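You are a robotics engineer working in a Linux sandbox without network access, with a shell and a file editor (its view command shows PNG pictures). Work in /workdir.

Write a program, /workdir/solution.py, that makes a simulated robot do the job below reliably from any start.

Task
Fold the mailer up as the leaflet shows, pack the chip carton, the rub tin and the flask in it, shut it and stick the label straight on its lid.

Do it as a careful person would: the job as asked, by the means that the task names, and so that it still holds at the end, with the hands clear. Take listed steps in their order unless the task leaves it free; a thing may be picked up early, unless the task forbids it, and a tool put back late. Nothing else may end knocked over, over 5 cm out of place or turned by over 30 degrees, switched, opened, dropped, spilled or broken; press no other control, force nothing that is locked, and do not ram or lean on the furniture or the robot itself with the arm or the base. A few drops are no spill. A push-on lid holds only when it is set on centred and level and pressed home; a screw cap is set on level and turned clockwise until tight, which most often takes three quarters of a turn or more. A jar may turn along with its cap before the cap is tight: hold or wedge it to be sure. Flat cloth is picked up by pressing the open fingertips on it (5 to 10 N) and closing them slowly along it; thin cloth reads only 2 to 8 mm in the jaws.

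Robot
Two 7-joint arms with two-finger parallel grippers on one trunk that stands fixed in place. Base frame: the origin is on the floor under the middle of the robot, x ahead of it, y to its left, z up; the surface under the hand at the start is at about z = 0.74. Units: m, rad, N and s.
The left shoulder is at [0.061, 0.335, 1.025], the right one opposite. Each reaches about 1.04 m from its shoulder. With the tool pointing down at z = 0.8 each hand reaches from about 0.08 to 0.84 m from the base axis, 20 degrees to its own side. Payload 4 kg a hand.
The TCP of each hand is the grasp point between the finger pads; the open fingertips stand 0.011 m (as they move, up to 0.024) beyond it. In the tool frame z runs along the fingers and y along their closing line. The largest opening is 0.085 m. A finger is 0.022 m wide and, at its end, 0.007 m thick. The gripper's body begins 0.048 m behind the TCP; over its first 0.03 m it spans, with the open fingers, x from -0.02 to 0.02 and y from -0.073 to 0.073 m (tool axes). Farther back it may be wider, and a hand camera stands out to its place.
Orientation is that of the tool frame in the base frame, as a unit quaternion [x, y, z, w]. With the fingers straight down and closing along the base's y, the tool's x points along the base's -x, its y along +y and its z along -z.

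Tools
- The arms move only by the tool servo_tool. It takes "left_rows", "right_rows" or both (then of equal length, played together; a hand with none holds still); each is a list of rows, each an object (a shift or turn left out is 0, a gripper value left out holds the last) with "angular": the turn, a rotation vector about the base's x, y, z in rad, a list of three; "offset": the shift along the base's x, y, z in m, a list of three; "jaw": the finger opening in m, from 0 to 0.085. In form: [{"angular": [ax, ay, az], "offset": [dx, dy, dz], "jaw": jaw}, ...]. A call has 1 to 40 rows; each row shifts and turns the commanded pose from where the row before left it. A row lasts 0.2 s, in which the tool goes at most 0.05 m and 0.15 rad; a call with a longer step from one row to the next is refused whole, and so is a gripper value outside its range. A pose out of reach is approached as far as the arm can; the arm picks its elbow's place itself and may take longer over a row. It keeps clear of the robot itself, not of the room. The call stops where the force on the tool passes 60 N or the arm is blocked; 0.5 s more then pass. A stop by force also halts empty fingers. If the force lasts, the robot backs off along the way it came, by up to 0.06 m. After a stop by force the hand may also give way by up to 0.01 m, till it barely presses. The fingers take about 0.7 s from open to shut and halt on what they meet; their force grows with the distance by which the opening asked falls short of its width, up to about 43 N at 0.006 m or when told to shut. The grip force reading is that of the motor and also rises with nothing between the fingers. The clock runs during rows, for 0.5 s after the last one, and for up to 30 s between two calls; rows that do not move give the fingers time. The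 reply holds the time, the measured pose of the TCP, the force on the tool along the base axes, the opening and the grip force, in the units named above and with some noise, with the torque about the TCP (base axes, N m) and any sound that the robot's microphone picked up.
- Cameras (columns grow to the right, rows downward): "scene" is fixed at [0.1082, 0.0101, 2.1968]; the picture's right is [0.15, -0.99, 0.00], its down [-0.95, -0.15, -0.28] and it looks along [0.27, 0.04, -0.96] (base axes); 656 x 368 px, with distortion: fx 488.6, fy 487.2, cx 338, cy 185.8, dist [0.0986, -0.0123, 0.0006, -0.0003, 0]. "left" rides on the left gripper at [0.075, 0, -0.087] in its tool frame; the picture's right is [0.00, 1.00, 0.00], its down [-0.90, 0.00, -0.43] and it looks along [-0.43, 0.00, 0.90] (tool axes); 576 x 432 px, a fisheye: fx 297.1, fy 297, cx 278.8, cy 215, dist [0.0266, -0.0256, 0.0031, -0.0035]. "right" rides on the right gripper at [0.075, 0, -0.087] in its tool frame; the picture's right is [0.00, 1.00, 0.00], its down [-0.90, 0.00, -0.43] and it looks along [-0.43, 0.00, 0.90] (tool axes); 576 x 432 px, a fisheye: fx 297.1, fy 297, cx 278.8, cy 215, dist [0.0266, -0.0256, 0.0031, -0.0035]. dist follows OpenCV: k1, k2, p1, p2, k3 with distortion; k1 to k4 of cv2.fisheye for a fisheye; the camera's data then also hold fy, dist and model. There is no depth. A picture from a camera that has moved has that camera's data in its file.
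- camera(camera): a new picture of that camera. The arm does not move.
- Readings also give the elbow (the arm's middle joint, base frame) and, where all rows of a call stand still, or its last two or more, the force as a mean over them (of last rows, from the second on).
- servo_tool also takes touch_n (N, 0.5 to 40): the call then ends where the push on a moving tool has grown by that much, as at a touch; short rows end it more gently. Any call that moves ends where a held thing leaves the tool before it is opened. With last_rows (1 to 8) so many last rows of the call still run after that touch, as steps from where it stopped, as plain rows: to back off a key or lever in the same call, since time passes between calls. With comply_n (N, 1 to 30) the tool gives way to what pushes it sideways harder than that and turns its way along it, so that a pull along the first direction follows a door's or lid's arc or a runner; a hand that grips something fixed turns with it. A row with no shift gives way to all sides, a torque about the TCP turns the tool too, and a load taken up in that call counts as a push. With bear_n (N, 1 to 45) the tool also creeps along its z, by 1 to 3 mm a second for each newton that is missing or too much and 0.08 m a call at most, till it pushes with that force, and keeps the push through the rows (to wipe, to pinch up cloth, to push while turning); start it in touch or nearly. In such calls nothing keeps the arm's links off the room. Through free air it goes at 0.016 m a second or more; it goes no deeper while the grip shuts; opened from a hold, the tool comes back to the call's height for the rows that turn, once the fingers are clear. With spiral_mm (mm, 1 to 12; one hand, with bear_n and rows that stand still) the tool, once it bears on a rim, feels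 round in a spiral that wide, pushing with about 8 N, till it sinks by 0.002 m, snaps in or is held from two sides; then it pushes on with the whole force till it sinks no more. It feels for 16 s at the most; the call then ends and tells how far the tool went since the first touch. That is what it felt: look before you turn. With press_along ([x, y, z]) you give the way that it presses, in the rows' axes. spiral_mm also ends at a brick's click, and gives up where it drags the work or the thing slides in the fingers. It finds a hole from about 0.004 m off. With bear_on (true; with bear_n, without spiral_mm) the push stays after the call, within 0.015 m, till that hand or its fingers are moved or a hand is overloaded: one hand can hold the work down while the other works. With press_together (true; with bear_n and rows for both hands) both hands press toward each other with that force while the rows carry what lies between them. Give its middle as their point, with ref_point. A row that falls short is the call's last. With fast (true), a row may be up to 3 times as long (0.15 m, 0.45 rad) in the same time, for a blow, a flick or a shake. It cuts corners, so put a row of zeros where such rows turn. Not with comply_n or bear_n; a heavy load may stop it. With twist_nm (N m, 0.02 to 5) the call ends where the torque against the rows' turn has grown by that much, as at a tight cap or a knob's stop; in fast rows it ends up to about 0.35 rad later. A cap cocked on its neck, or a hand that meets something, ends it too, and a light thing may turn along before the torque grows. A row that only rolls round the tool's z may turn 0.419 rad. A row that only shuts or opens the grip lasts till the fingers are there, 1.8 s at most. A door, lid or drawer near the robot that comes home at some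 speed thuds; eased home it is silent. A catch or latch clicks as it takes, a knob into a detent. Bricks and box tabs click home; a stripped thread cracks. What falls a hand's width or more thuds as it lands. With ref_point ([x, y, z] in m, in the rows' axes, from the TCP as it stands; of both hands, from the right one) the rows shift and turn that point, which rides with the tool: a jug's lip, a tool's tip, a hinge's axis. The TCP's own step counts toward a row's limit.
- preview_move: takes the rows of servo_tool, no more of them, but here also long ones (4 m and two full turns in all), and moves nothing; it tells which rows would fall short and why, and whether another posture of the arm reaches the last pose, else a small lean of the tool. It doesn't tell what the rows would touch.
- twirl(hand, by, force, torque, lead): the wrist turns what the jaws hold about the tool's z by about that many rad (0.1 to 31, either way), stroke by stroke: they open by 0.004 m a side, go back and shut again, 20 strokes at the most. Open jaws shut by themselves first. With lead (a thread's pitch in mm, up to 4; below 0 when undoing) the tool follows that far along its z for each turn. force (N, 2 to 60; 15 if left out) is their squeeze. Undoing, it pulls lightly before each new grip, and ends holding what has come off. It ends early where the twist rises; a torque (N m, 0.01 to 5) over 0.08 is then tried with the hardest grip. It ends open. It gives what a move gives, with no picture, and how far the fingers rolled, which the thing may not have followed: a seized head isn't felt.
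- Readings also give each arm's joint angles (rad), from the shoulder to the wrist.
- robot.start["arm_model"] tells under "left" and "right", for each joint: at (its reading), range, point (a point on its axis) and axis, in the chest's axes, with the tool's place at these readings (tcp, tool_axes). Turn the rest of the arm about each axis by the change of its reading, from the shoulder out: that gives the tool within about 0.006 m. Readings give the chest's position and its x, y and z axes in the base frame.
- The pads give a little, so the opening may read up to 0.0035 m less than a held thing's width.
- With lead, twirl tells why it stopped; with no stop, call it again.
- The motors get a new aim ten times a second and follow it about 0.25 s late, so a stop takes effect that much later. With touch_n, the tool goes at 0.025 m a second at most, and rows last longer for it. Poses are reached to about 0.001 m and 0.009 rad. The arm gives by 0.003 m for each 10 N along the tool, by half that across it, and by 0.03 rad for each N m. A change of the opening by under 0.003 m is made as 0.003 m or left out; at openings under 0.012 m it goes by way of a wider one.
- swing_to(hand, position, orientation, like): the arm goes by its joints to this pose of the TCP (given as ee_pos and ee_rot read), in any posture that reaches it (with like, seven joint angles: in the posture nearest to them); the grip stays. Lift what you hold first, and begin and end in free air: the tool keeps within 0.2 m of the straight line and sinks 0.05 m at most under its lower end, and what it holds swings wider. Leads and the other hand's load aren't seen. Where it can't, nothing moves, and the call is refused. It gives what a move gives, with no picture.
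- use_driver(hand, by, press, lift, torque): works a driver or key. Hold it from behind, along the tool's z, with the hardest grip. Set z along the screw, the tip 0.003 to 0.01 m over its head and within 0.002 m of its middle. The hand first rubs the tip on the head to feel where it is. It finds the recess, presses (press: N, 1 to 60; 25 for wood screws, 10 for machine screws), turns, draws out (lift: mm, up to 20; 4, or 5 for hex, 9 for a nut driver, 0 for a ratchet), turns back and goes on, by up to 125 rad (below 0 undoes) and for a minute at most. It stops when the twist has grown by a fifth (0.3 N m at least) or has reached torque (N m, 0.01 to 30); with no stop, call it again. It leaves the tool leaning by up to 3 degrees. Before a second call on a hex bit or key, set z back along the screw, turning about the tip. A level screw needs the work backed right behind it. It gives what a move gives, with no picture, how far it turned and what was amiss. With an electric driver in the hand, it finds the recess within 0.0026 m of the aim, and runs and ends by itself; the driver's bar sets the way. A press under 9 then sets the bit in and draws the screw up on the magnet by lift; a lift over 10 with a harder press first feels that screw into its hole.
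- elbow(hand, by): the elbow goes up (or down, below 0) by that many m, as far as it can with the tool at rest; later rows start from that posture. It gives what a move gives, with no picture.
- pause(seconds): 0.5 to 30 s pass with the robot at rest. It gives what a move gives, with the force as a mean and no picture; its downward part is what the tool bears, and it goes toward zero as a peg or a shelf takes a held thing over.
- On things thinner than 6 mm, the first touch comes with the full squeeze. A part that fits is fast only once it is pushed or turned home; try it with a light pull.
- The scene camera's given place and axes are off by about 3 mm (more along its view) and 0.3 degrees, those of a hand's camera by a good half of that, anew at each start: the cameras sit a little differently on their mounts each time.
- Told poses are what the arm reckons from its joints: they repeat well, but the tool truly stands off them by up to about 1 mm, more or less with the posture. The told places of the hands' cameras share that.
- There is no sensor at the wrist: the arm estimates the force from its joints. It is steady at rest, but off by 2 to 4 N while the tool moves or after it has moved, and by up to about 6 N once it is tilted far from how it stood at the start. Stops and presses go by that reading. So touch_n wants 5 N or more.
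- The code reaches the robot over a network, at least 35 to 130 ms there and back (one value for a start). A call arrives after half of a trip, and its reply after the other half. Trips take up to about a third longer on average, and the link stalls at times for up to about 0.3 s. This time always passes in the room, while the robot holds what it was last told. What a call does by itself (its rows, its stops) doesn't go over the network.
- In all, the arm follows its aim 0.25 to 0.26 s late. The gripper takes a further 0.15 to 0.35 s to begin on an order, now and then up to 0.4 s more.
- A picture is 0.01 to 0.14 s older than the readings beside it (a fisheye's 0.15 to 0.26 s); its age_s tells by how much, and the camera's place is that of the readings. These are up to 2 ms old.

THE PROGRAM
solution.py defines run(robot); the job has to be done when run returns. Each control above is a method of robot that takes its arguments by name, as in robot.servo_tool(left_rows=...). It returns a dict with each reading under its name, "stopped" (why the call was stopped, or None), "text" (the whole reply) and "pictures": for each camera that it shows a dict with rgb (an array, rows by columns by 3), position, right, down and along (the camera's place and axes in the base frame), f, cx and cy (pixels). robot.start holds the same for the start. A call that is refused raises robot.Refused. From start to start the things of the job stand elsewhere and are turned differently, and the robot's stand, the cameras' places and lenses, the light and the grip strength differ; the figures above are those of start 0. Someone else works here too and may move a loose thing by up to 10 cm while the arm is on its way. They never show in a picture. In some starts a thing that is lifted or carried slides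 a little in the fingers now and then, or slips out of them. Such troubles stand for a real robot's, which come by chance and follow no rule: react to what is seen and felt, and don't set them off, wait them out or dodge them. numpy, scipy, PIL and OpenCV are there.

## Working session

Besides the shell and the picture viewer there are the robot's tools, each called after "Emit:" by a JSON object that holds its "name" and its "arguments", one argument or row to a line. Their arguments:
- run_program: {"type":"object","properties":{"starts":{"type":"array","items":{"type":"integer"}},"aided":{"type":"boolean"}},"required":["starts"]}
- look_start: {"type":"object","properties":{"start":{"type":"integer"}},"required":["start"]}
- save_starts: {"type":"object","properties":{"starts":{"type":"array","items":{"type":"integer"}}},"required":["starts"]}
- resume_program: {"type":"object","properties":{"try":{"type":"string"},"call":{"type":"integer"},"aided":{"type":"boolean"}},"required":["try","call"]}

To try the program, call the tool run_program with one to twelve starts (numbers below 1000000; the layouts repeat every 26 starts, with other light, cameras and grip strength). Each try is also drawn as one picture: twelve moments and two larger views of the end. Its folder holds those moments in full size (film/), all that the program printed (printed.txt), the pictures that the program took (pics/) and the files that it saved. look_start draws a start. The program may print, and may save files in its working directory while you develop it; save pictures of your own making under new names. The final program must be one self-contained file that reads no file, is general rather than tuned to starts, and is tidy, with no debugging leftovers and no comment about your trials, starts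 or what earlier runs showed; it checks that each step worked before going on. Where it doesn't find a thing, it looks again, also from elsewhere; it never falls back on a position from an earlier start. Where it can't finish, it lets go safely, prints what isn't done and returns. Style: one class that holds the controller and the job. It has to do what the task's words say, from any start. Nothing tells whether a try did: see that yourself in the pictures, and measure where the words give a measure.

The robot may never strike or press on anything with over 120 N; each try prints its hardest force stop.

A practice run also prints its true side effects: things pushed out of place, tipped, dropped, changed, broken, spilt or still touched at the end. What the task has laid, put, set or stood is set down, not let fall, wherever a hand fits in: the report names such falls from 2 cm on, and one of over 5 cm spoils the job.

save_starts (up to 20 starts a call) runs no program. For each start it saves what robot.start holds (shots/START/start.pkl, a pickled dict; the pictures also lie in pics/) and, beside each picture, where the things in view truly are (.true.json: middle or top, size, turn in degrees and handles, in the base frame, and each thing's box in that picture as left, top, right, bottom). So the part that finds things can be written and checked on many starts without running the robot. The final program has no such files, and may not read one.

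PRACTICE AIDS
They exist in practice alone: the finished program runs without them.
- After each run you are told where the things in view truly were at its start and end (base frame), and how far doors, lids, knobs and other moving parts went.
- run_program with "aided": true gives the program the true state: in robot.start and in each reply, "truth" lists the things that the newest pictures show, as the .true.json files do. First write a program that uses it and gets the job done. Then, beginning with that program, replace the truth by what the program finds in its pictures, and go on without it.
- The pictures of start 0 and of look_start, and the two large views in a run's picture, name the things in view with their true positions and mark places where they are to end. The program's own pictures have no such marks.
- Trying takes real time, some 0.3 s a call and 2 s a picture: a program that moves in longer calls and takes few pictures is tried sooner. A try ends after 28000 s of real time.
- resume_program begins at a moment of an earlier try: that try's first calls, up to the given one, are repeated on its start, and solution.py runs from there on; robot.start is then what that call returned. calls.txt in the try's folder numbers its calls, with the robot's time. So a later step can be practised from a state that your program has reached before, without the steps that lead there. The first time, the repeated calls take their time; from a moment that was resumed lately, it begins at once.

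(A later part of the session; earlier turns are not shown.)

```bash
cd /workdir/dev; n=$(grep -n "emulated" /workdir/runs/073_start78/log.txt | head -1 | cut -d: -f1); sed -n "$n,\$p" /workdir/runs/073_start78/log.txt | grep "==\|pat_down<pack\|TROUBLE\|flask(\|shut\|steer" | cut -c1-180 | head -60
```

```text
TROUBLE emulated slip
== pack the rub tin @354 750.4s
390 823s pat_down<pack l(-55,-39,19) F(-0,0,0) !! TOUCH 
391 824s pat_down<pack l(-55,-38,19) F(1,-1,7)  
392 825s pat_down<pack l(-55,-39,19) F(1,-1,7)  
393 827s pat_down<pack l(-56,-39,106) F(1,0,-2)  
395 834s pat_down<pack l(-55,-5,19) F(1,0,0) !! TOUCH 
396 835s pat_down<pack l(-55,-5,19) F(2,-1,7)  
397 836s pat_down<pack l(-36,-4,19) F(-3,-1,6)  | carton(478,-10,751,1,0) tin(468,43,751,-179,0)
398 839s pat_down<pack l(-36,-4,106) F(1,1,-2)  
== pack the flask @400 841.0s
422 875s watch<pack l(-85,-34,89) F(-0,1,-1) o38.6  | flask(454,81,821,-3,3)
TROUBLE emulated slip
== pack the flask @424 877.0s
460 948s pat_down<pack l(-55,-41,88) F(1,0,2) !! TOUCH 
461 948s pat_down<pack l(-54,-40,88) F(2,0,7)  | flask(454,81,822,-3,7)
462 949s pat_down<pack l(-54,-40,88) F(2,-0,7)  
463 952s pat_down<pack l(-57,-41,174) F(-0,-0,-2)  | flask(453,81,821,-3,2)
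465 957s pat_down<pack l(-56,-4,48) F(0,1,-1) !! TOUCH | flask(460,78,798,1,83)
466 958s pat_down<pack l(-56,-4,48) F(1,3,3)  
467 959s pat_down<pack l(-37,-5,45) F(-1,1,-0)  | flask(459,74,788,17,103)
468 962s pat_down<pack l(-37,-6,135) F(-0,0,-1)  | flask(460,72,788,20,104)
== move the mailer @476 971.1s
482 983s travel<take_handle l(-67,-65,86) F(-1,0,-0) o44.9  | carton(477,-13,751,0,0) flask(466,65,783,31,117)
485 986s take_handle<carry l(-52,-63,44) F(-1,0,0) o44.9  | carton(478,-18,751,0,0) flask(468,47,767,49,180) tin(469,35,751,-180,0)
488 990s carry<draw l(-151,-9,44) F(1,-1,-4) o2.7  | carton(530,81,751,1,0) flask(521,146,767,50,180) mailer(529,100,742,-90,0) tin(521,134,751,-179,0)
== fold the left wing in @496 999.8s
== fold the right wing in @516 1036.5s
== shut the lid @535 1077.2s
547 1101s fold_tuck<steer l(-51,20,180) F(1,-4,2) o3.1  | t=99
549 1109s fold_tuck<steer l(-51,28,211) F(1,-1,-0) o2.7  | t=54
555 1119s travel<steer l(-1,80,247) F(-0,0,-0)  
556 1124s steer<shut l(-0,33,178) F(-0,1,1) o82.3  | l=16 t=74
557 1126s steer<shut l(-0,-9,140) F(1,-1,1) o57.3  | l=35 t=94
558 1129s steer<shut l(-0,-21,111) F(0,-2,3) o49.5  | l=55 t=114
559 1131s steer<shut l(-0,-27,94) F(-2,-2,4) o49.5  | l=61
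560 1133s steer<shut l(-0,-52,88) F(-1,-0,5)  | flask(523,149,770,44,170) lwt=92 lw=89 l=72 t=103
561 1135s shut<act l(-0,-47,89) F(-5,4,21)  
562 1136s shut<act l(-0,-47,86) F(-0,-0,1) r(104,-3,70) F(1,-3,0) !! stopped in row 1 (left hand): the force on the tool passed its limit at 60 N (the readings are from after the  
TROUBLE stopped in row 1 (left hand): the force on the tool passed its limit at 60 N (the readings are from after the stop); the commanded pose is now the measured one
== shut the lid @571 1146.1s
579 1160s travel<shut l(0,-40,89) F(-1,-1,1) o65.1  | rwt=87
580 1162s shut<act l(-0,-49,87) F(-3,4,19)  
581 1163s shut<act l(0,-47,86) F(-4,5,23)  
582 1164s shut<act l(0,-51,88) F(-2,6,11)  
583 1166s shut<act l(-0,-58,140) F(-0,0,-1)  
584 1167s let_go<shut r(103,2,119) F(1,-1,-2)  
== shut the lid @590 1174.6s
598 1188s travel<shut l(0,-40,88) F(-1,-0,0) o64.0  
599 1191s shut<act l(-1,-50,87) F(-4,5,20)  
600 1192s shut<act l(-0,-48,86) F(-5,6,24)  
601 1193s shut<act l(-0,-51,88) F(-3,6,11)  
602 1195s shut<act l(-1,-59,140) F(-0,-0,-2)  
603 1196s let_go<shut r(104,-0,120) F(0,-3,-2)  
```

```bash
cd /workdir/dev; ls; wc -l src/*.py; cat mk.sh; ls /workdir | head -50
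```

```text
L
P
Q
R
R2
S
base0.py
clear.py
core.py
core_old.py
debug.py
dry.py
dryall.sh
ed.py
lay2.pkl
layouts.py
mk.sh
mklay.py
mont.py
off.py
ops.py
ops_old.py
pic.py
src
swv.py
t_c.py
t_cage.py
t_e2.py
t_edge.py
t_feat.py
t_fit.py
t_g2.py
t_g3.py
t_g4.py
t_g5.py
t_g6.py
t_g7.py
t_g8.py
t_goods.py
t_leaf.py
t_map.py
t_out.py
t_slide.py
t_sur.py
tiles.py
util.py
  292 src/1_model.py
  296 src/2_motion.py
  255 src/3_sight.py
   78 src/4_look.py
  261 src/5_table.py
  438 src/6_fold.py
  132 src/7_label.py
  110 src/8_job.py
 1862 total
#!/bin/bash
# mk.sh final | mk.sh 'c.go()' 
cd /workdir; cat dev/src/*.py > solution.py
[ "$1" = final ] && exit
cat dev/debug.py >> solution.py; printf 'def run(robot):\n    c=Dev(robot)\n    %s\n' "$1" >> solution.py
dev
geo.py
pics
runs
shots
solution.py
start0
```

```bash
cd /workdir/dev; cat src/6_fold.py
```

```text
    # Finger work on flaps. A flap turns about a hinge point from the direction out toward up.

    @staticmethod
    def under(hinge, out, up, angle, reach, axes, shape=FINGERS):
        """Where the fingertips lie against a flap's underside, so far from its hinge."""
        along, away = out * cos(angle) + up * sin(angle), out * sin(angle) - up * cos(angle)
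        return hinge + reach * along + (CARD / 2 + (shape @ axes.T @ -away).max()) * away

    def against(self, hinge, out, up, angle, length, overlap, axes, shape=FINGERS):
        """Where the fingers touch a flap, with their tips or, if they lean over it, with their sides."""
        along, away = out * cos(angle) + up * sin(angle), out * sin(angle) - up * cos(angle)
        back = -axes[:, 2]
        if back @ away >= 0 or back @ along < 0.3:
            return self.under(hinge, out, up, angle, length - overlap, axes, shape)
        shaft = unit(along * (back @ along) + away * (back @ away))
        flank = unit(away - shaft * (away @ shaft))
        edge = hinge + length * along + CARD / 2 * away + (shape @ axes.T @ -flank).max() * flank
        return edge - shaft * min(overlap, (edge[2] - 0.005) / max(shaft[2], 1e-6))

    def shove(self, hinge, out, reach, axes, first, last):
        """The path that pushes a wall up from one angle to another; axes gives the tool's for each."""
        return [(self.under(hinge, out, Z, a, reach, axes(a)), axes(a), 0.0) for a in span(first, last)]

    def press(self, hand, spot, axes, force, top=0.12):
        """Holds the mailer down with open fingertips."""
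        other = HANDS[-SIDES[hand]]
        self.let_go(hand)
        self.travel(hand, (spot + 0.008 * Z, axes, OPEN), top)
        if self.task[other] is None and self.tip(other)[2] > 0.15:
            self.watch(other)
        self.sync(hand)
        zero = self.force(hand)
        self.task[hand] = "press"
        self.shift(hand, -(0.006 + force[2] / 4000) * Z, 0.05)
        self.bear(hand, force, zero)

    def prise(self, hand, hinge, out, length, axes, push, then):
        """Starts a flat flap's fold by pressing on its edge and rolling it up."""
        back = (FINGERS[FINGERS[:, 2] == 0] @ axes.T @ -out).max()

        def pose(angle, depth, height=-0.0008):
            return hinge + (length - depth) * (out * cos(angle) + Z * sin(angle)) + back * out + height * Z, axes, 0.0

        self.travel(hand, pose(0, -0.006, 0.006), then=then)
        self.sync(hand)
        zero, depth = self.force(hand), 0.003
        self.run(hand, [pose(0, -0.006), pose(0, depth)], 0.03)
        for _ in range(4):
            lack = push - (self.force(hand) - zero) @ out
            if lack < 1.5:
                break
            depth += min(0.004, lack / 2200)
            self.run(hand, [pose(0, depth)], 0.03)
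        self.run(hand, [pose(a, depth) for a in span(2, 44, 4)], 0.04)
        self.run(hand, [pose(a, depth) for a in span(44, 22, 5)] + [pose(22, -0.014)], 0.06)

    def overfold(self, hand, hinge, out, axes, first):
        """Folds a wall nearly flat onto the base, so that it springs back to upright."""
        goal, aim, marks = 161, 158, np.arange(130, 181)
        heights = np.array([self.under(hinge, out, Z, a, 0.06, axes(a))[2] for a in marks])
        self.run(hand, self.shove(hinge, out, 0.06, axes, first, aim), 0.08)
        for _ in range(12):
            angle = np.interp(-self.tip(hand)[2], -heights, marks)
            if angle > goal - 1:
                break
            if aim - angle < 10 and aim < goal + 9:
                aim = min(goal + 9, aim + max(1.5, 11 - (aim - angle)))
                self.run(hand, self.shove(hinge, out, 0.06, axes, aim, aim), 0.03)
            else:
                self.pause(1)
        self.run(hand, self.shove(hinge, out, 0.06, axes, goal + 2, goal + 2), 0.03)
        self.pause(2)
        self.run(hand, self.shove(hinge, out, 0.06, axes, goal, 84), 0.08)

    # The front and back walls

    def hold_base(self, s):
        self.press(HANDS[s], vec(s * 0.03, 0.035, 0), lean(-Y, 0, 12), vec(0, 4, 32))

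    def hold_side(self, s):
        self.press(HANDS[s], vec(s * 0.195, 0, 0), lean(s * X, s * 10), vec(0, -3, 34), top=0.06)

    def front_side(self):
        """The side whose hand has room to work between the mailer and the robot."""
        return 1 if self.box[1] > 0.05 else -1

    def crease_front(self):
        def axes(angle):
            return lean(-s * X, 0, np.interp(angle, [20, 90], [-25, -10]))

        s = self.front_side()
        hand, hinge = HANDS[s], vec(s * 0.015, -0.059, CARD / 2)
        path = [(self.against(hinge, -Y, Z, a, 0.0708, 0.012, axes(a)), axes(a), 0.0) for a in span(10, 105)]
        self.post(hand)
        self.hold_base(-s)
        self.prise(hand, vec(s * 0.025, -0.059, 0), -Y, 0.0703, lean(-s * X, 0, -3), 13, path)
        self.run(hand, [(path[0][0] - 0.012 * Y, *path[0][1:])] + path, 0.08)
        self.run(hand, path[:4:-1], 0.1)
        self.shift(hand, vec(0, -0.02, 0.05))
        self.let_go(HANDS[-s])

    def crease_back(self):
        """Raises the back wall, with the lid on it, by its left ear."""
        hand, level = "left", tool(X * cos(28) - Y * sin(28), Y)
        hinge, corner = vec(-0.095, 0.088, CARD / 2), vec(-0.095, 0.059, CARD / 2)

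        def ear(angle):
            return -X * cos(angle) + Z * sin(angle)

        def fork(angle, depth, jaw=0.03):
            edge = hinge + 0.054 * ear(angle) - CARD / 2 * ear(angle + 90)
            return edge - depth * ear(55) + jaw / 2 * ear(145), turn(Y, 55) @ level, jaw

        def stroke(wall, bend):
            rotation = turn(X, wall) @ turn(Y, bend)
            return corner + rotation @ turn(Y, -55) @ (fork(55, 0.028, CARD)[0] - corner), rotation @ level, 0.0

        tip, axes, jaw = fork(16, 0.003)
        raising = [stroke(a, np.interp(a, [20, 85], [55, 0])) for a in range(5, 126, 5)]
        self.post(hand)
        self.hold_base(1)
        self.prise(hand, vec(-0.095, 0.092, 0), -X, 0.054, lean(Y, -3, 0), 9, raising)
        self.travel(hand, (tip - 0.012 * X + 0.03 * Z, axes, jaw), 0)
        self.run(hand, [(tip - 0.012 * X, axes, jaw)]
                 + [fork(16 + 39 * t, 0.003 + 0.025 * t) for t in np.linspace(0, 1, 7)], 0.06)
        self.run(hand, [(*fork(55, 0.028, CARD)[:2], 0.0)], 0.03)
        self.task[hand] = "ear"
        self.hold_side(1)
        self.run(hand, raising, 0.08, spin=0.6)
        self.pause(2)
        self.run(hand, [stroke(a, 0) for a in range(120, 64, -5)], 0.06, spin=0.6)
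        self.let_go(hand)
        self.let_go("right")

    def stand_back(self):
        def axes(angle):
            return lean(X, *np.interp(angle, [90, 135], [1, 0]) * vec(-30, 25))

        hinge, first = vec(0.01, 0.059, CARD / 2), min(65, self.bends["back wall"] + 5)
        tip, start, jaw = self.shove(hinge, Y, 0.06, axes, first, first)[0]
        self.post("left")
        self.hold_side(1)
        self.travel("left", (tip + 0.06 * Y - 0.2 * X, start, jaw), 0.1, self.shove(hinge, Y, 0.06, axes, first, 160))
        self.shift("left", 0.2 * X)
        self.overfold("left", hinge, Y, axes, first)
        tip, end, jaw = self.here("left")
        self.run("left", [(tip + 0.03 * Y, end, jaw), (tip + 0.03 * Y - 0.24 * X, end, jaw)])
        self.let_go("right")

    def stand_front(self):
        def axes(angle):
            return lean(-s * X, s * 10, np.interp(angle, [50, 90, 130], [-20, -15, -10]))

        s = self.front_side()
        hand, hinge = HANDS[s], vec(-s * 0.02, -0.059, CARD / 2)
        path = self.shove(hinge, -Y, 0.06, axes, 35, 160)
        self.post(hand)
        self.hold_side(-s)
        self.travel(hand, (path[0][0] - 0.02 * Y, *path[0][1:]), 0.1, path)
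        self.overfold(hand, hinge, -Y, axes, 35)
        self.shift(hand, 0.06 * Z)
        self.let_go(HANDS[-s])

    # Holding and moving the mailer by its front wall

    def take_handle(self, hand):
        s = SIDES[hand]
        if self.task[hand] == "wall":
            return
        self.let_go(HANDS[-s])
        self.look(hand)
        tip, axes = vec(s * 0.05, -0.0605, 0.044), lean(s * X, s * 20, -2)
        self.travel(hand, (tip - 0.045 * axes[:, 2] - 0.003 * Y, axes, 0.045), 0.13, [(tip, axes, 0.0)])
        self.watch(HANDS[-s])
        self.run(hand, [(tip - 0.003 * Y, axes, 0.045)], 0.1)
        self.run(hand, [(tip, axes, 0.02)], 0.03)
        self.grip(hand, 0.0)
        self.task[hand] = "wall"

    def carry(self, hand, place):
        """Takes the mailer by its front wall and draws it to a place."""
        self.take_handle(hand)
        if self.moved(self.box, place):
            tip, axes, jaw = self.here(hand)
            goal = local(self.frame, put(place, tip)), turn(Z, place[2] - self.frame[2]) @ axes, jaw
            other = HANDS[-SIDES[hand]]
            if (place[1] - self.box[1]) * SIDES[other] < 0:
                self.box = place
                self.post(other)
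                self.box = self.frame
            self.run(hand, [(tip + 0.002 * Z, axes, jaw), (goal[0] + 0.002 * Z, *goal[1:]), goal], 0.1)
            self.box = self.frame = place

    # The ears and the side walls

    def ear_path(self, s, wall, first, last):
        path = []
        for angle in span(first, last, 8):
            if wall == "back":
                hinge, inward = vec(s * 0.095, 0.059, np.interp(angle, [60, 110], [0.015, 0.03])), -Y
                axes = lean(s * X, s * np.interp(angle, [0, 30, 60, 95, 130, 160], [40, 42, 45, 32, 15, 5]),
                            np.interp(angle, [-5, 25, 55, 90, 130, 160], [12, -3, -20, -21, -22, -23]))
            else:
                hinge, inward = vec(s * 0.095, -0.059, 0.036), Y
                axes = lean(-Y, s * np.interp(angle, [0, 90, 160], [5, 8, 5]),
                            np.interp(angle, [0, 45, 130, 160], [-8, 0, 6, 8]))
            path.append((self.against(hinge, s * X, inward, angle, 0.054, 0.013, axes), axes, 0.0))
        return path

    @staticmethod
    def side_states(s):
        """The bends of a side that is rolled over, and then of one that has sprung back more and more."""
        hinges = [f"{HANDS[s]} {panel}" for panel in ("outer wall", "wall top", "inner wall")]
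        return [dict(zip(hinges, bends)) for bends in ((90, 88, 92), (52, 40, 74), (45, 5, 65), (15, 20, 10))]

    def steady(self, s, *outcomes):
        """Has the other hand hold the mailer where side s can be folded, and measures it there."""
        holder, place = HANDS[-s], self.station(0.4 if s > 0 else 0.29)
        if self.task[holder] != "wall":
            self.carry(holder, place)
            self.look(HANDS[s], *outcomes)

    def fold_ears(self, s):
        hand = HANDS[s]
        self.steady(s)
        for wall, top, lead_in in (("back", 0.12, [vec(0.06 * s, 0.02, 0.03), 0.02 * Y]), ("front", 0.1, [-0.01 * Y])):
            path = self.ear_path(s, wall, -55, 158)
            path = [(path[0][0] + offset, *path[0][1:]) for offset in lead_in] + path
            self.travel(hand, path[0], top, path)
            self.run(hand, path[1:], 0.09)
            self.pause(4)
            self.run(hand, self.ear_path(s, wall, 158, 75), 0.1)
            self.shift(hand, 0.07 * Z)

    def roll_path(self, s, first, last):
        """Rolls a side over: one finger leads the inner wall round and the other backs the outer wall."""
        def direction(angle):
            return s * X * cos(angle) + Z * sin(angle)

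        path = []
        for angle in span(first, last, 5):
            outer = np.interp(angle, [0, 20, 60, 115], [0, 8, 35, 90])
            top = np.interp(angle, [0, 20, 60, 115, 180, 254], [0, 10, 17, 20, 52, 86])
            hinge = vec(s * 0.0983, 0, CARD / 2) + 0.071 * direction(outer) + 0.0069 * direction(outer + top)
            tilt = np.interp(angle, [60, 110, 165, 205, 250], [30, 38, 38, 10, -11])
            axes = lean(-Y, s * tilt, -6)
            reach = np.interp(angle, [20, 60, 130, 175, 215, 250], [0.048, 0.042, 0.042, 0.051, 0.054, 0.051])
            sense = np.sign(axes[0, 1] * s)
            outward = sense * axes[:, 1]
            pad = self.against(hinge, s * X, Z, angle, 0.0683, 0.0683 - reach, axes, FINGER * [1, -sense, 1])
            backing = np.interp(angle, [90, 160, 195], [0.25, 0.104, 0.1008]) - 0.037 * sin(min(tilt, 0))
            jaw = min((backing - s * pad[0]) / (s * outward[0]), 0.074 * ramp(angle, 50, 110))
            path.append((pad + outward * jaw / 2, axes, jaw))
        return path

    def lift_side(self, s):
        """Starts the folds of a flat side by pressing on its end and rolling it up."""
        def pose(angle, depth=None, height=0.0):
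            if depth is None:
                depth = np.interp(angle, [0, 8, 18, 45], [0.003, 0.005, 0.01, 0.022])
            tilt = np.interp(angle, [3, 14], [2, 30])
            end = vec(s * 0.0983, 0, CARD / 2 + height) + (0.1462 - depth) * vec(s * cos(angle), 0, sin(angle))
            beyond = np.interp(angle, [5, 20], [0.0021, 0.004])
            return (end + 0.006 * vec(s * cos(tilt), 0, -sin(tilt)) - beyond * vec(s * sin(tilt), 0, cos(tilt)),
                    lean(-Y, s * tilt, -6), 0.0)

        hand = HANDS[s]
        self.travel(hand, pose(0, -0.007, 0.006), 0.1, [pose(a) for a in (0, 10, 20, 45)] + self.roll_path(s, 20, 250))
        self.run(hand, [pose(0, -0.007), pose(0)], 0.03)
        self.run(hand, [pose(a) for a in span(1, 14, 1.5)], 0.04)
        self.run(hand, [pose(a) for a in span(16, 28, 3)], 0.06)
        self.run(hand, [pose(a) for a in span(30, 45, 3)], 0.06)
        self.run(hand, [pose(a) for a in span(42, 22, 5)] + [pose(22, -0.02)], 0.08)

    def roll_side(self, s):
        """Rolls a side over the ears, or catches one that has sprung back, and squeezes it flat."""
        def backing(point, tilt, gap, jaw):
            axes = lean(-Y, s * tilt, -6)
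            return point - axes[:, 1] * np.sign(axes[0, 1] * s) * gap / 2, axes, jaw

        def clamp(tilt, gap, jaw):
            return backing(vec(s * 0.0998, 0, 0.059) + 0.037 * lean(-Y, s * tilt, -6)[:, 2], tilt, gap, jaw)

        hand = HANDS[s]
        self.steady(s, *self.side_states(s))
        outer, top, inner = (self.bends[hinge] for hinge in self.side_states(s)[0])
        if outer + top + inner > 95:
            self.travel(hand, backing(vec(s * 0.25, 0, 0.04), 38, OPEN, OPEN), 0.15, self.roll_path(s, 195, 250))
            self.run(hand, [backing(vec(s * 0.106, 0, 0.045), 38, OPEN, OPEN)] + self.roll_path(s, 195, 215), 0.05)
        else:
            if 0.075 * (sin(outer) + sin(outer + top + inner)) < 0.025:
                self.lift_side(s)
            tip, axes, jaw = self.roll_path(s, 20, 20)[0]
            self.travel(hand, (tip + vec(s * 0.024, 0, 0.01), axes, jaw), 0.06, self.roll_path(s, 20, 250))
            self.run(hand, [(vec(s * u, 0, 0.0055), axes, jaw) for u in (0.262, 0.238)], 0.05)
            self.run(hand, self.roll_path(s, 20, 135), 0.1)
            self.run(hand, self.roll_path(s, 135, 175), 0.04)
            self.run(hand, self.roll_path(s, 175, 215), 0.04)
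        self.sounds = ""
        self.run(hand, self.roll_path(s, 215, 250), 0.04)
        self.run(hand, [clamp(7 * t - 11, 0.033 - 0.015 * t, 0.031 - 0.019 * t) for t in np.linspace(0, 1, 7)], 0.03)
        self.run(hand, [clamp(4 * t - 4, 0.018 - 0.008 * t, 0.012 - 0.012 * t) for t in np.linspace(0, 1, 5)], 0.03)
        if not 0.006 < self.now[hand + "_opening"] < 0.018:
            raise RuntimeError(f"the {hand} side isn't between the fingers")
        self.seat_side(s)

    def seat_side(self, s):
        """With the fingers lightly astride a rolled side, presses its top with the palm until the tabs click."""
        hand, axes = HANDS[s], lean(-Y, 0, -22)
        for jaw in (0.0095, 0.0085, 0.0075, 0.0065):
            self.grip(hand, 0.016)
            self.run(hand, [(vec(s * 0.094, 0.028, z), axes, 0.016) for z in (0.023, 0.018)], 0.04)
            self.grip(hand, jaw)
            for _ in range(12):
                if self.force(hand)[2] > (27 if "click" in self.sounds else 42):
                    break
                self.shift(hand, -0.004 * Z, 0.02)
            self.pause(1 if "click" in self.sounds else 4)
            self.run(hand, [(self.tip(hand) + 0.002 * Z, axes, jaw)], 0.04)
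            if "click" in self.sounds:
                break
        self.grip(hand, 0.025)
        self.shift(hand, 0.09 * Z)

    # The lid

    @staticmethod
    def tuck_pinch(s, lid, tuck, jaw=0.0, back=0.0):
        axes, rotation = lean(s * X, s * 62), turn(X, lid + tuck)
        ridge = LID_HINGE + turn(X, lid) @ (0.1145 * Z)
        return ridge + rotation @ (vec(s * 0.05, 0, 0.04) - back * axes[:, 2]), rotation @ axes, jaw

    def hold_tuck(self, s):
        hand, other = HANDS[s], HANDS[-s]
        lid, tuck = self.bends["lid"] + 90 - self.bends["back wall"], max(0, self.bends["tuck"])
        if self.task[other] is None:
            self.post(other)
        self.travel(hand, self.tuck_pinch(s, lid, tuck, 0.05, 0.06), 0.2, [self.tuck_pinch(s, 0, a) for a in span(0, 100)])
        if self.task[other] is None:
            self.watch(other)
        self.run(hand, [self.tuck_pinch(s, lid, tuck, 0.05)], 0.1)
        self.run(hand, [self.tuck_pinch(s, lid, tuck, 0.02)], 0.03)
        self.grip(hand, 0.0)
        self.task[hand] = "tuck"

    def hold_rim(self):
        """Holds the mailer down by the top of its right side, clear of the lid's way."""
        if self.task["right"] is None:
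            self.post("left")
            self.press("right", vec(0.104, 0, 0.072), lean(X, 25), vec(0, 0, 14), top=0.11)

    def wing_path(self, s, first, last):
        path = []
        for angle in span(first, last, 8):
            axes = lean(s * X, s * np.interp(angle, [0, 60, 100, 140, 175], [50, 50, 40, 25, 15]),
                        np.interp(angle, [0, 45, 90, 130, 175], [5, -10, -20, -30, -38]))
            path.append((self.against(vec(s * 0.087, 0.06, 0.138), s * X, -Y, angle, 0.061, 0.014, axes), axes, 0.0))
        return path

    def fold_wing(self, s):
        hand, path = HANDS[s], self.wing_path(s, -15, 167)
        tip, axes, jaw = path[0]
        self.hold_tuck(-s)
        self.travel(hand, (tip + vec(0.05 * s, 0.01, 0.02), axes, jaw), 0.16, path)
        self.run(hand, [(tip + 0.01 * Y, axes, jaw)] + path, 0.09)
        self.pause(4)
        self.run(hand, self.wing_path(s, 167, 80), 0.1)
        self.shift(hand, vec(0.08 * s, -0.03, 0))
        self.let_go(HANDS[-s])

    def fold_tuck(self):
        """Creases the tuck. A lid that leans forward is first bent back, so that it stands stiff."""
        lid, tuck = self.bends["lid"], max(0, self.bends["tuck"])
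        self.hold_rim()
        self.hold_tuck(-1)
        if lid > 8:
            self.run("left", [self.tuck_pinch(-1, a, tuck) for a in span(lid, -30)], 0.1)
            self.pause(3)
            self.run("left", [self.tuck_pinch(-1, a, tuck) for a in span(-30, 0)], 0.1)
        self.run("left", [self.tuck_pinch(-1, 0, a) for a in span(tuck, 100)], 0.1)
        self.pause(5)
        self.run("left", [self.tuck_pinch(-1, 0, a) for a in span(100, 54)], 0.1)
        self.let_go("left")

    def shut(self):
        """Pinches the tuck in against the lid, steers it behind the front wall and presses the lid home."""
        def roof(lid, tuck):
            ridge = LID_HINGE + turn(X, lid) @ (0.1145 * Z)
            return (ridge + turn(X, lid + tuck) @ vec(0, CARD / 2, np.interp(tuck, [70, 105], [0.034, 0.044])),
                    ridge + turn(X, lid) @ vec(0, CARD / 2, -0.04))

        def straddle(front, tilt, jaw):
            return front + vec(0, cos(tilt), -sin(tilt)) * jaw / 2, lean(-X, 0, tilt), jaw

        def slope(front, back):
            return np.degrees(np.arctan2(front[2] - back[2], back[1] - front[1]))

        def pinch(first, last):
            path = []
            for tuck in span(first, last, 3):
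                front, back = roof(np.interp(tuck, [55, 72, 87, 100, 113], [0, 14, 27, 38, 52]), tuck)
                jaw = min(OPEN, np.linalg.norm(back - front) + np.interp(tuck, [80, 95], [0.02, 0]))
                path.append(straddle(front, min(slope(front, back), np.interp(tuck, [50, 75], [-18, 8])), jaw))
            return path

        def close(first):
            path = []
            for lid in span(first, 90, 2):
                tilt = np.interp(lid, [63, 80], [slope(*roof(63, 113)), 0])
                jaw = np.interp(lid, [63, 76], [np.linalg.norm(np.subtract(*roof(63, 113))), OPEN])
                path.append(straddle(roof(lid, 113)[1] - vec(0, cos(tilt), -sin(tilt)) * jaw, tilt, jaw))
            return path

        def steer():
            if self.bends["lid"] > 8 or self.bends["tuck"] < 40:
                self.fold_tuck()
                self.look("right", {"lid": 0, "tuck": 54})
            start = self.bends["tuck"] - 9
            tip, axes, jaw = pinch(start, start)[0]
            self.travel("left", (tip + 0.02 * Z, axes, jaw), 0.25, pinch(start, 113))
            holds = [straddle(front, slope(front, back), np.linalg.norm(back - front))
                     for front, back in (roof(lid, 113) for lid in span(52, 63, 2))]
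            for path in (pinch(start, 75), pinch(75, 95), pinch(95, 113), holds, close(63)[:8]):
                if self.run("left", path, 0.04, touch=15):
                    raise RuntimeError("the lid doesn't give way")

        self.hold_rim()
        if self.bends["lid"] > (58 if self.bends["tuck"] > 85 else 72):
            self.travel("left", close(min(self.bends["lid"] - 8, 76))[0], 0.16)
            self.run("left", close(min(self.bends["lid"] - 8, 76)), 0.02)
        else:
            steer()
            self.run("left", close(63)[8:], 0.03)
        self.shift("left", -0.004 * Z, 0.02)
        self.shift("left", 0.01 * Z, 0.02)
        self.shift("left", 0.06 * Z, 0.05)
        self.let_go("right")
```

```bash
cd /workdir/dev; cat src/5_table.py src/8_job.py
```

```text
    # Making room

    def feeder_edge(self):
        """How far to the left the label feeder reaches."""
        return -0.3 if self.label is None else put(self.label, FEEDER_OUTLINE)[:, 1].max()

    def station(self, room):
        """Where the mailer is folded, with so much room between its middle and the feeder."""
        y = max(-0.02, self.feeder_edge() + room)
        return vec(min(max(0.45, self.front + 0.07), self.back(y + vec(-0.08, 0.08)).min() - 0.32), y, SQUARE)

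    def table_map(self):
        return grid((self.front - 0.3, -0.75), (self.front + 0.78, self.left + 0.2), 0.005)

    def on_table(self, cells, margin):
        """Which cells of a map lie on the table, by a margin before the leaflet."""
        x, y = cells[..., 0], cells[..., 1]
        return (x > self.front) & (x < self.back(y) - margin) & (y < self.left)

    def footprint(self, name):
        return put(self.goods[name], rectangle(GOODS[name]))

    def blank_course(self, goal):
        """Places by which the flat blank slides to a goal, clear of the feeder and the leaflet."""
        cells = self.table_map()
        fixed = cells[..., 0] > self.back(cells[..., 1])
        if self.label is not None:
            fixed |= paint(cells, [put(self.label, FEEDER_OUTLINE)])
        maps = np.dstack([distance(cells, mask) for mask in
                          [fixed] + [paint(cells, [self.footprint(name)]) for name in self.goods]])
        points = np.vstack([r[0, ::2] for r in RIMS.values()])
        pivot = 0.055 * Y  # the middle of the circle that the blank turns in
        start, end = (put(place, pivot)[:2] for place in (self.box, goal))
        short = wrap(goal[2] - self.box[2])
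        vias = [start, end, (start + end) / 2] + [start + 0.05 * vec(cos(a), sin(a)) for a in range(0, 360, 45)]
        vias += [vec(self.back(y) - x, y) for x in (0.25, 0.285, 0.32) for y in np.arange(-0.15, 0.26, 0.04)]
        least, best = np.inf, None
        for via in vias:
            for twist in [short] + [short - 360 * np.sign(short)] * int(abs(short) > 120):
                for early, late in ((0, 1), (0.5, 0.5), (0.25, 0.75)):
                    knots = np.array([np.r_[at, self.box[2] + share * twist]
                                      for at, share in ((start, 0), (via, early), (via, late), (end, 1))])
                    marks = np.r_[0, np.cumsum(np.linalg.norm(np.diff(knots, axis=0) * [1, 1, 0.004], axis=1) + 1e-6)]
                    course = np.column_stack([np.interp(span(0, marks[-1], 0.016), marks, k) for k in knots.T])
                    course[:, :2] -= pivot[1] * np.column_stack([-sin(course[:, 2]), cos(course[:, 2])])
                    swept = np.vstack([put(place, points) for place in course[1:]])
                    rows, columns = np.round((swept[:, :2] - cells[0, 0, :2]) / 0.005).astype(int).T
                    gaps = maps[rows.clip(0, len(maps) - 1), columns.clip(0, maps.shape[1] - 1)].min(0)
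                    cost = (marks[-1] + 100 * max(0, 0.018 - gaps[0]) + 0.3 * np.sum(gaps[1:] < 0.025)
                            + 20 * max(0, self.front + 0.065 - course[1:, 0].min())
                            + 0.6 * np.sum(~self.cageable(course).any(0)))
                    if cost < least:
                        least, best = cost, course
        return best

    def cage(self, hand, place, corner):
        """The pose of shut fingers that stand on the table in a corner between an ear and a side wall."""
        ahead = put(place, corner * vec(0.162, 0.073, 0)) + WRIST * Z - shoulder(hand)
        tilt = np.degrees(np.arcsin(max(0, np.linalg.norm(ahead) - 0.69) / WRIST))
        axes = turn(unit(np.cross(ahead, Z)), tilt) @ lean(-SIDES[hand] * Y)
        shape = FINGERS @ axes.T
        lowest = shape[:, 2].min()
        shape = shape[shape[:, 2] < lowest + CARD] @ turn(Z, place[2]) * corner
        tip = put(place, corner * (vec(0.1493, 0.0603, 0) + 0.0012 - shape.min(0)))
        return self.aloft(*tip[:2], np.interp(tip[0] - self.front, [0, 0.03], [0.0003, -0.0005]) - lowest, axes, 0.0)

    def cageable(self, course):
        """For each corner and each step of a course, whether the left hand can stand in it and the right one opposite."""
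        yaws, margin = course[:, 2], np.minimum(np.arange(len(course)) * 0.004, 0.012)
        u, v = (CORNERS[:, :2] * [0.162, 0.073]).T[..., None]
        arms = np.dstack([u * cos(yaws) - v * sin(yaws), u * sin(yaws) + v * cos(yaws)])
        fine = arms[..., 1] > 0.015 + margin
        for hand, s in SIDES.items():
            tips = course[:, :2] - s * arms
            reach = np.linalg.norm(tips - shoulder(hand)[:2], axis=-1)
            fine &= (0.265 + margin < reach) & (reach < 0.81 - margin) & (tips[..., 0] > self.front - 0.035 + margin)
        return fine[:, 1:] & fine[:, :-1]

    def slide_blank(self):
        """Slides the flat blank toward its station between two fingertips, as far as one hold allows."""
        goal = self.station(0.29)
        course = self.blank_course(goal)
        if self.clear_way(course, goal):
            return
        runs = np.cumprod(self.cageable(course), 1).sum(1)
        if not runs.any():
            raise RuntimeError("the blank lies out of the hands' reach")
        course, corner = course[:runs.max() + 1], CORNERS[runs.argmax()]
        paths = {hand: [self.cage(hand, place, -s * corner) for place in course] for hand, s in SIDES.items()}
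        wide = {hand: (path[0][0] - 0.005 * SIDES[hand] * corner, *path[0][1:]) for hand, path in paths.items()}
        for hand, (tip, axes, jaw) in wide.items():
            self.travel(hand, (tip + 0.06 * Z, axes, jaw), 0.1, paths[hand])
        self.watch(*SIDES)
        self.move({hand: [(tip + 0.008 * Z, axes, jaw)] for hand, (tip, axes, jaw) in wide.items()}, 0.1)
        self.move({hand: [wide[hand], paths[hand][0]] for hand in SIDES}, 0.03)
        self.move(paths, 0.125)
        self.box = vec(*course[-1][:2], wrap(course[-1][2]))
        self.move({hand: [(path[-1][0] + 0.06 * Z, *path[-1][1:])] for hand, path in paths.items()}, 0.1)

    def blank_ready(self):
        off = self.box - self.station(0.29)
        return abs(off[0]) < 0.012 and -0.012 < off[1] < 0.03 and abs(wrap(off[2])) < 4

    def clear_way(self, course, goal):
        """Moves the goods that lie where the blank is to pass or to be folded. Returns whether any did."""
        def blocks(name):
            return needed[paint(cells, [self.footprint(name)])].any()

        def remove(name):
            self.locate(name)
            if blocks(name):
                self.set_aside(name, needed)

        cells = self.table_map()
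        swept = paint(cells, [put(place, outline) for place in course for outline in OUTLINES.values()])
        folding = paint(cells, [put(goal, outline) for outline in OUTLINES.values()])
        needed = (distance(cells, swept) < 0.016) | (distance(cells, folding) < 0.04)
        blocking = sorted(filter(blocks, self.goods), key=lambda name: -self.goods[name][1])
        for name in blocking:
            self.post("right")
            self.achieve(f"move the {name} aside", lambda: remove(name), lambda: not blocks(name), tries=4)
        return bool(blocking)

    # Handling the goods

    def grasp(self, name):
        """Tool axes for taking one of the goods, leaning if it lies far off, with the camera clear of things."""
        centre, options = put(self.goods[name], np.zeros(3)), []
        leans = sorted(((pitch, roll) for pitch in range(-40, 41, 5) for roll in range(-12, 13, 4)),
                       key=lambda angles: abs(angles[0]) + 3 * abs(angles[1]))
        for along in np.outer([1, -1], turn(Z, self.goods[name][2]) @ X):
            for pitch, roll in leans:
                axes = turn(along, roll) @ turn(np.cross(Z, along), pitch) @ lean(along)
                if np.linalg.norm(centre + 0.06 * Z - (WRIST + 0.012) * axes[:, 2] - shoulder("left")) < 0.715:
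                    crowding = self.crowding([self.aloft(*centre[:2], 0.005, axes)], self.obstacles("left"))
                    if crowding < 0.3:
                        options.append((crowding - 0.02 * np.sign(along @ vec(1, -1.7, 0)), axes))
                    break
        if not options:
            raise RuntimeError(f"the {name} lies out of the hand's reach")
        return min(options, key=lambda option: option[0])[1]

    def spot(self, name):
        """Looks for one of the goods on the table, from one place after another."""
        x, y = self.goods.get(name, (0.55, 0.35))[:2]
        spots = [(np.clip(x - 0.02, 0.36, 0.6), y + 0.03, -Y), (0.5, 0.47, -Y), (0.58, 0.3, X), (0.4, 0.3, X),
                 (0.55, 0.2, Y)]
        return self.search("left", spots, lambda views: self.find_goods(views, [name]))

    def locate(self, name):
        if not self.spot(name):
            raise RuntimeError(f"the {name} isn't to be seen")

    def pick(self, name, then=()):
        """Takes one of the goods, a little off its middle toward the camera, and lifts it just over the others."""
        def stayed():
            off = self.goods[name] - place
            return np.linalg.norm(off[:2]) < 0.012 and abs(sin(off[2])) < 0.14

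        width, confirmed = GOODS[name][1], False
        for _ in range(4):
            place, axes = self.goods[name], self.grasp(name)
            height = 0.003 + 0.012 * abs(axes[2, 0]) + 0.04 * abs(axes[2, 1])
            offset = 0.009 * unit(axes[:, 0] * [1, 1, 0])[:2]
            tip, axes, _ = self.aloft(*place[:2] + offset, height, axes)
            self.travel("left", (tip - 0.05 * axes[:, 2], axes, OPEN), 0.08, [(tip, axes, OPEN)] * 2 + list(then))
            if not self.find_goods([self.view("left")], [name]) and not confirmed:
                self.locate(name)
                confirmed = stayed()
            elif stayed():
                break
        else:
            raise RuntimeError(f"the {name} doesn't stay put")
        tip = self.aloft(*self.goods[name][:2] + offset, height, axes)[0]
        self.run("left", [(tip - 0.02 * axes[:, 2], axes, width + 0.024)], 0.1)
        if self.run("left", [(tip, axes, width + 0.024)], touch=10):
            raise RuntimeError(f"the fingers met something beside the {name}")
        self.grip("left", width - 0.008)
        self.task["left"] = name
        self.check_grip(name)
        self.shift("left", 0.022 * Z, 0.06)
        return height

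    def check_grip(self, name):
        if not -0.006 < self.now["left_opening"] - GOODS[name][1] < 0.006:
            raise RuntimeError(f"the {name} isn't in the fingers")

    def set_aside(self, name, needed):
        """Puts one of the goods on the nearest bare spot within easy reach."""
        cells = self.table_map()
        taken = paint(cells, [self.footprint(other) for other in self.goods if other != name]
                      + [put(self.box, outline) for outline in OUTLINES.values()])
        spare = np.minimum.reduce([distance(cells, needed) - 0.064, distance(cells, taken) - 0.084,
                                   distance(cells, ~self.on_table(cells, 0.03)) - 0.058])
        reach = np.linalg.norm(cells[..., :2] - shoulder("left")[:2], axis=-1)
        cost = np.linalg.norm(cells[..., :2] - self.goods[name][:2], axis=-1) + 30 * np.maximum(0, -spare)
        cost[(reach < 0.29) | (reach > 0.67) | (cells[..., 1] < self.box[1])] = np.inf
        spot = cells[np.unravel_index(cost.argmin(), cost.shape)]
        self.pick(name, [self.aloft(*spot[:2], 0.025, self.grasp(name))])
        self.shift("left", turn(Z, -self.frame[2]) @ (spot - put(self.goods[name], np.zeros(3))), 0.1)
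        self.check_grip(name)
        self.goods[name] = vec(*spot[:2], self.goods[name][2])
        self.shift("left", -0.014 * Z, 0.06)
        self.shift("left", -0.014 * Z, 0.02, touch=6)
        self.let_go("left")
        self.grip("left", OPEN)
        if not self.find_goods([self.view("left")], [name]):
            self.locate(name)

    def pack(self, name):
        """Lays one of the goods in the mailer, on those that are in it."""
        self.look("left")
        if not self.spot(name):
            return self.pat_down(name)
        u, v, _ = local(self.box, put(self.goods[name], np.zeros(3)))
        if u > -0.18 and abs(v) < 0.12:
            self.bring(vec(self.box[0], max(self.box[1] - u - 0.21, self.feeder_edge() + 0.16), SQUARE))
        if self.grasp(name)[2, 2] > -cos(3):
            cells = self.table_map()
            self.set_aside(name, distance(cells, paint(cells, [put(self.box, OUTLINES["base"])])) < 0.1)
        axes, jaw, level = lean(-Y), GOODS[name][1] - 0.008, GOODS_HEIGHT * len(self.packed)
        way_in = [(vec(u, v, 0.088), axes, jaw) for u, v in ((-0.19, -0.035), (-0.1, -0.035), (0, -0.03), (0, -0.005))]
        beside = vec(-0.19, -0.035, 0.025), axes, jaw
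        height = self.pick(name)
        self.travel("left", beside, 0.025, way_in)
        self.check_grip(name)
        self.watch("right")
        rest = CARD + level + height
        self.run("left", way_in, 0.12)
        touched = (self.run("left", [(vec(0, -0.005, rest + 0.009), axes, jaw)], touch=10)
                   or self.shift("left", -(0.018 + level) * Z, 0.02, touch=6))
        self.check_grip(name)
        if not touched or self.tip("left")[2] > rest + 0.016:
            self.run("left", way_in[::-1] + [beside], 0.12)
            raise RuntimeError(f"the {name} doesn't come to rest in the mailer")
        self.task["left"] = None
        self.packed.append(name)
        del self.goods[name]
        self.grip("left", jaw + 0.02)
        self.run("left", [(tip + 0.012 * Z, axes, jaw + 0.02) for tip, _, _ in way_in[::-1]])

    def pat_down(self, name):
        """Feels in the mailer for one of the goods that has slipped out above it, and works it flat and off the wall."""
        u, v, _ = local(self.box, put(self.goods.get(name, np.zeros(3)), np.zeros(3)))
        if abs(u) > 0.13 or abs(v) > 0.07:
            raise RuntimeError(f"the {name} isn't to be seen")
        u, below = max(u, -0.055), GOODS_HEIGHT * len(self.packed)
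        if u < -0.03:
            self.take_handle("right")
        for v, inward in ((-0.04, 0), (-0.005, 0.02 * (u < -0.03))):
            self.travel("left", (vec(u, v, 0.11), lean(-Y), 0.0), 0.11)
            self.shift("left", -0.1 * Z, touch=8)
            height = self.tip("left")[2] - CARD
            for step in (-0.004 * Z, inward * X, 0.09 * Z):
                self.shift("left", step, 0.05)
        self.let_go("right")
        if not below * (u > -0.02) + 0.008 < height < below + 2 * GOODS_HEIGHT:
            raise RuntimeError(f"the {name} isn't felt lying in the mailer")
        self.packed.append(name)
        del self.goods[name]

    # The job

    def recover(self, keep=("label",)):
        """Frees the hands after a step has gone wrong, setting down whatever they still carry."""
        for hand in SIDES:
            task = self.task[hand]
            if task in keep:
                continue
            try:
                if task in GOODS:
                    self.goods[task] = np.r_[self.measured(hand)[0][:2], self.goods[task][2]]
                if task == "label" or task in GOODS and self.now[hand + "_opening"] > GOODS[task][1] - 0.006:
                    self.shift(hand, -(self.tip(hand)[2] + 0.002) * Z, touch=6)
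                if task is None and self.tip(hand)[2] < 0.19:
                    self.task[hand] = "nothing"
                self.let_go(hand)
            except (RuntimeError, self.robot.Refused) as trouble:
                print(f"The {hand} hand couldn't draw back: {trouble}")

    def achieve(self, what, action, done, eye=None, *outcomes, tries=3):
        """Repeats an action until its check holds; eye names the hand that measures the mailer afterwards."""
        for _ in range(tries):
            if done():
                return
            try:
                action()
            except (RuntimeError, self.robot.Refused) as trouble:
                print(f"Trying to {what}: {trouble}")
                self.recover()
            if eye:
                self.look(eye, *outcomes)
        if not done():
            raise RuntimeError(f"couldn't {what}")

    def bend(self, what, action, eye, expected, least):
        """Folds until the first of the expected bends is at least so large."""
        hinge = next(iter(expected))
        self.achieve(what, action, lambda: self.bends[hinge] >= least, eye, expected)

    def lay_out(self):
        self.survey()
        self.look("left")
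        self.achieve("slide the blank square", self.slide_blank, self.blank_ready, "left", tries=10)
        if self.clear_way([self.box], self.box):
            self.look("left")

    def raise_walls(self):
        eye = HANDS[self.front_side()]
        self.bend("crease the front wall", self.crease_front, eye, {"front wall": 47}, 20)
        self.bend("crease the back wall", self.crease_back, "left", {"back wall": 62, "left back ear": 9, "lid": 0}, 35)
        self.bend("stand the back wall up", self.stand_back, "left",
                  {"back wall": 95, "left back ear": -36, "right back ear": -36}, 78)
        self.bend("stand the front wall up", self.stand_front, eye,
                  {"front wall": 93, "left front ear": -36, "right front ear": -36}, 78)

    def close_side(self, s):
        hand = HANDS[s]
        ears = {f"{hand} front ear": 92, f"{hand} back ear": 92}
        rolled, *sprung = self.side_states(s)
        self.achieve(f"fold the {hand} ears in", lambda: self.fold_ears(s),
                     lambda: min(self.bends[name] for name in ears) > 55, hand, ears)
        self.sounds = ""
        self.achieve(f"roll the {hand} side over", lambda: self.roll_side(s),
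                     lambda: "click" in self.sounds and self.bends[f"{hand} outer wall"] > 80, hand, rolled, *sprung, tries=5)
        self.bends.update({**rolled, **dict.fromkeys(ears, 90), "front wall": 90, "back wall": 90})
        self.loose -= {*rolled, *ears, "front wall", "back wall"}

    def bring(self, place):
        """Draws the folded mailer to a place and lets go of it."""
        def draw():
            self.carry("left", place)
            self.let_go("left")

        self.achieve("move the mailer", draw, lambda: self.task["left"] is None
                     and np.linalg.norm((place - self.box)[:2]) < 0.025 and abs(wrap(self.box[2] - SQUARE)) < 6, "left")

    def pack_goods(self):
        self.bring(vec(0.48, max(-0.03, self.feeder_edge() + 0.23), SQUARE))
        for name in GOODS:
            self.achieve(f"pack the {name}", lambda: self.pack(name), lambda: name in self.packed, tries=5)

    def close_lid(self):
        self.look("left")
        self.bring(vec(0.53, max(0.1, self.feeder_edge() + 0.3), SQUARE))
        for s, hand in HANDS.items():
            self.bend(f"fold the {hand} wing in", lambda: self.fold_wing(s), hand, {f"{hand} wing": 95}, 84)
        self.achieve("shut the lid", self.shut, lambda: self.bends["lid"] > 84, "left",
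                     *({"lid": lid, "tuck": tuck} for lid, tuck in ((90, 89), (67, 104), (53, 42), (20, 50))))
        self.bends.update(lid=91, tuck=88)
        self.loose.clear()

    def steps(self):
        return [("lay the blank out", self.lay_out), ("raise the front and back walls", self.raise_walls),
                ("close the left side", lambda: self.close_side(-1)), ("close the right side", lambda: self.close_side(1)),
                ("pack the goods", self.pack_goods), ("shut the lid", self.close_lid), ("stick the label on", self.stick_label)]

    def work(self):
        steps = self.steps()
        try:
            while steps:
                steps[0][1]()
                steps.pop(0)
        except (RuntimeError, self.robot.Refused) as trouble:
            print(f"Stopped: {trouble}. Not done: {', '.join(what for what, _ in steps)}.")
            self.recover(keep=())


def run(robot):
    MailerPacker(robot).work()
```

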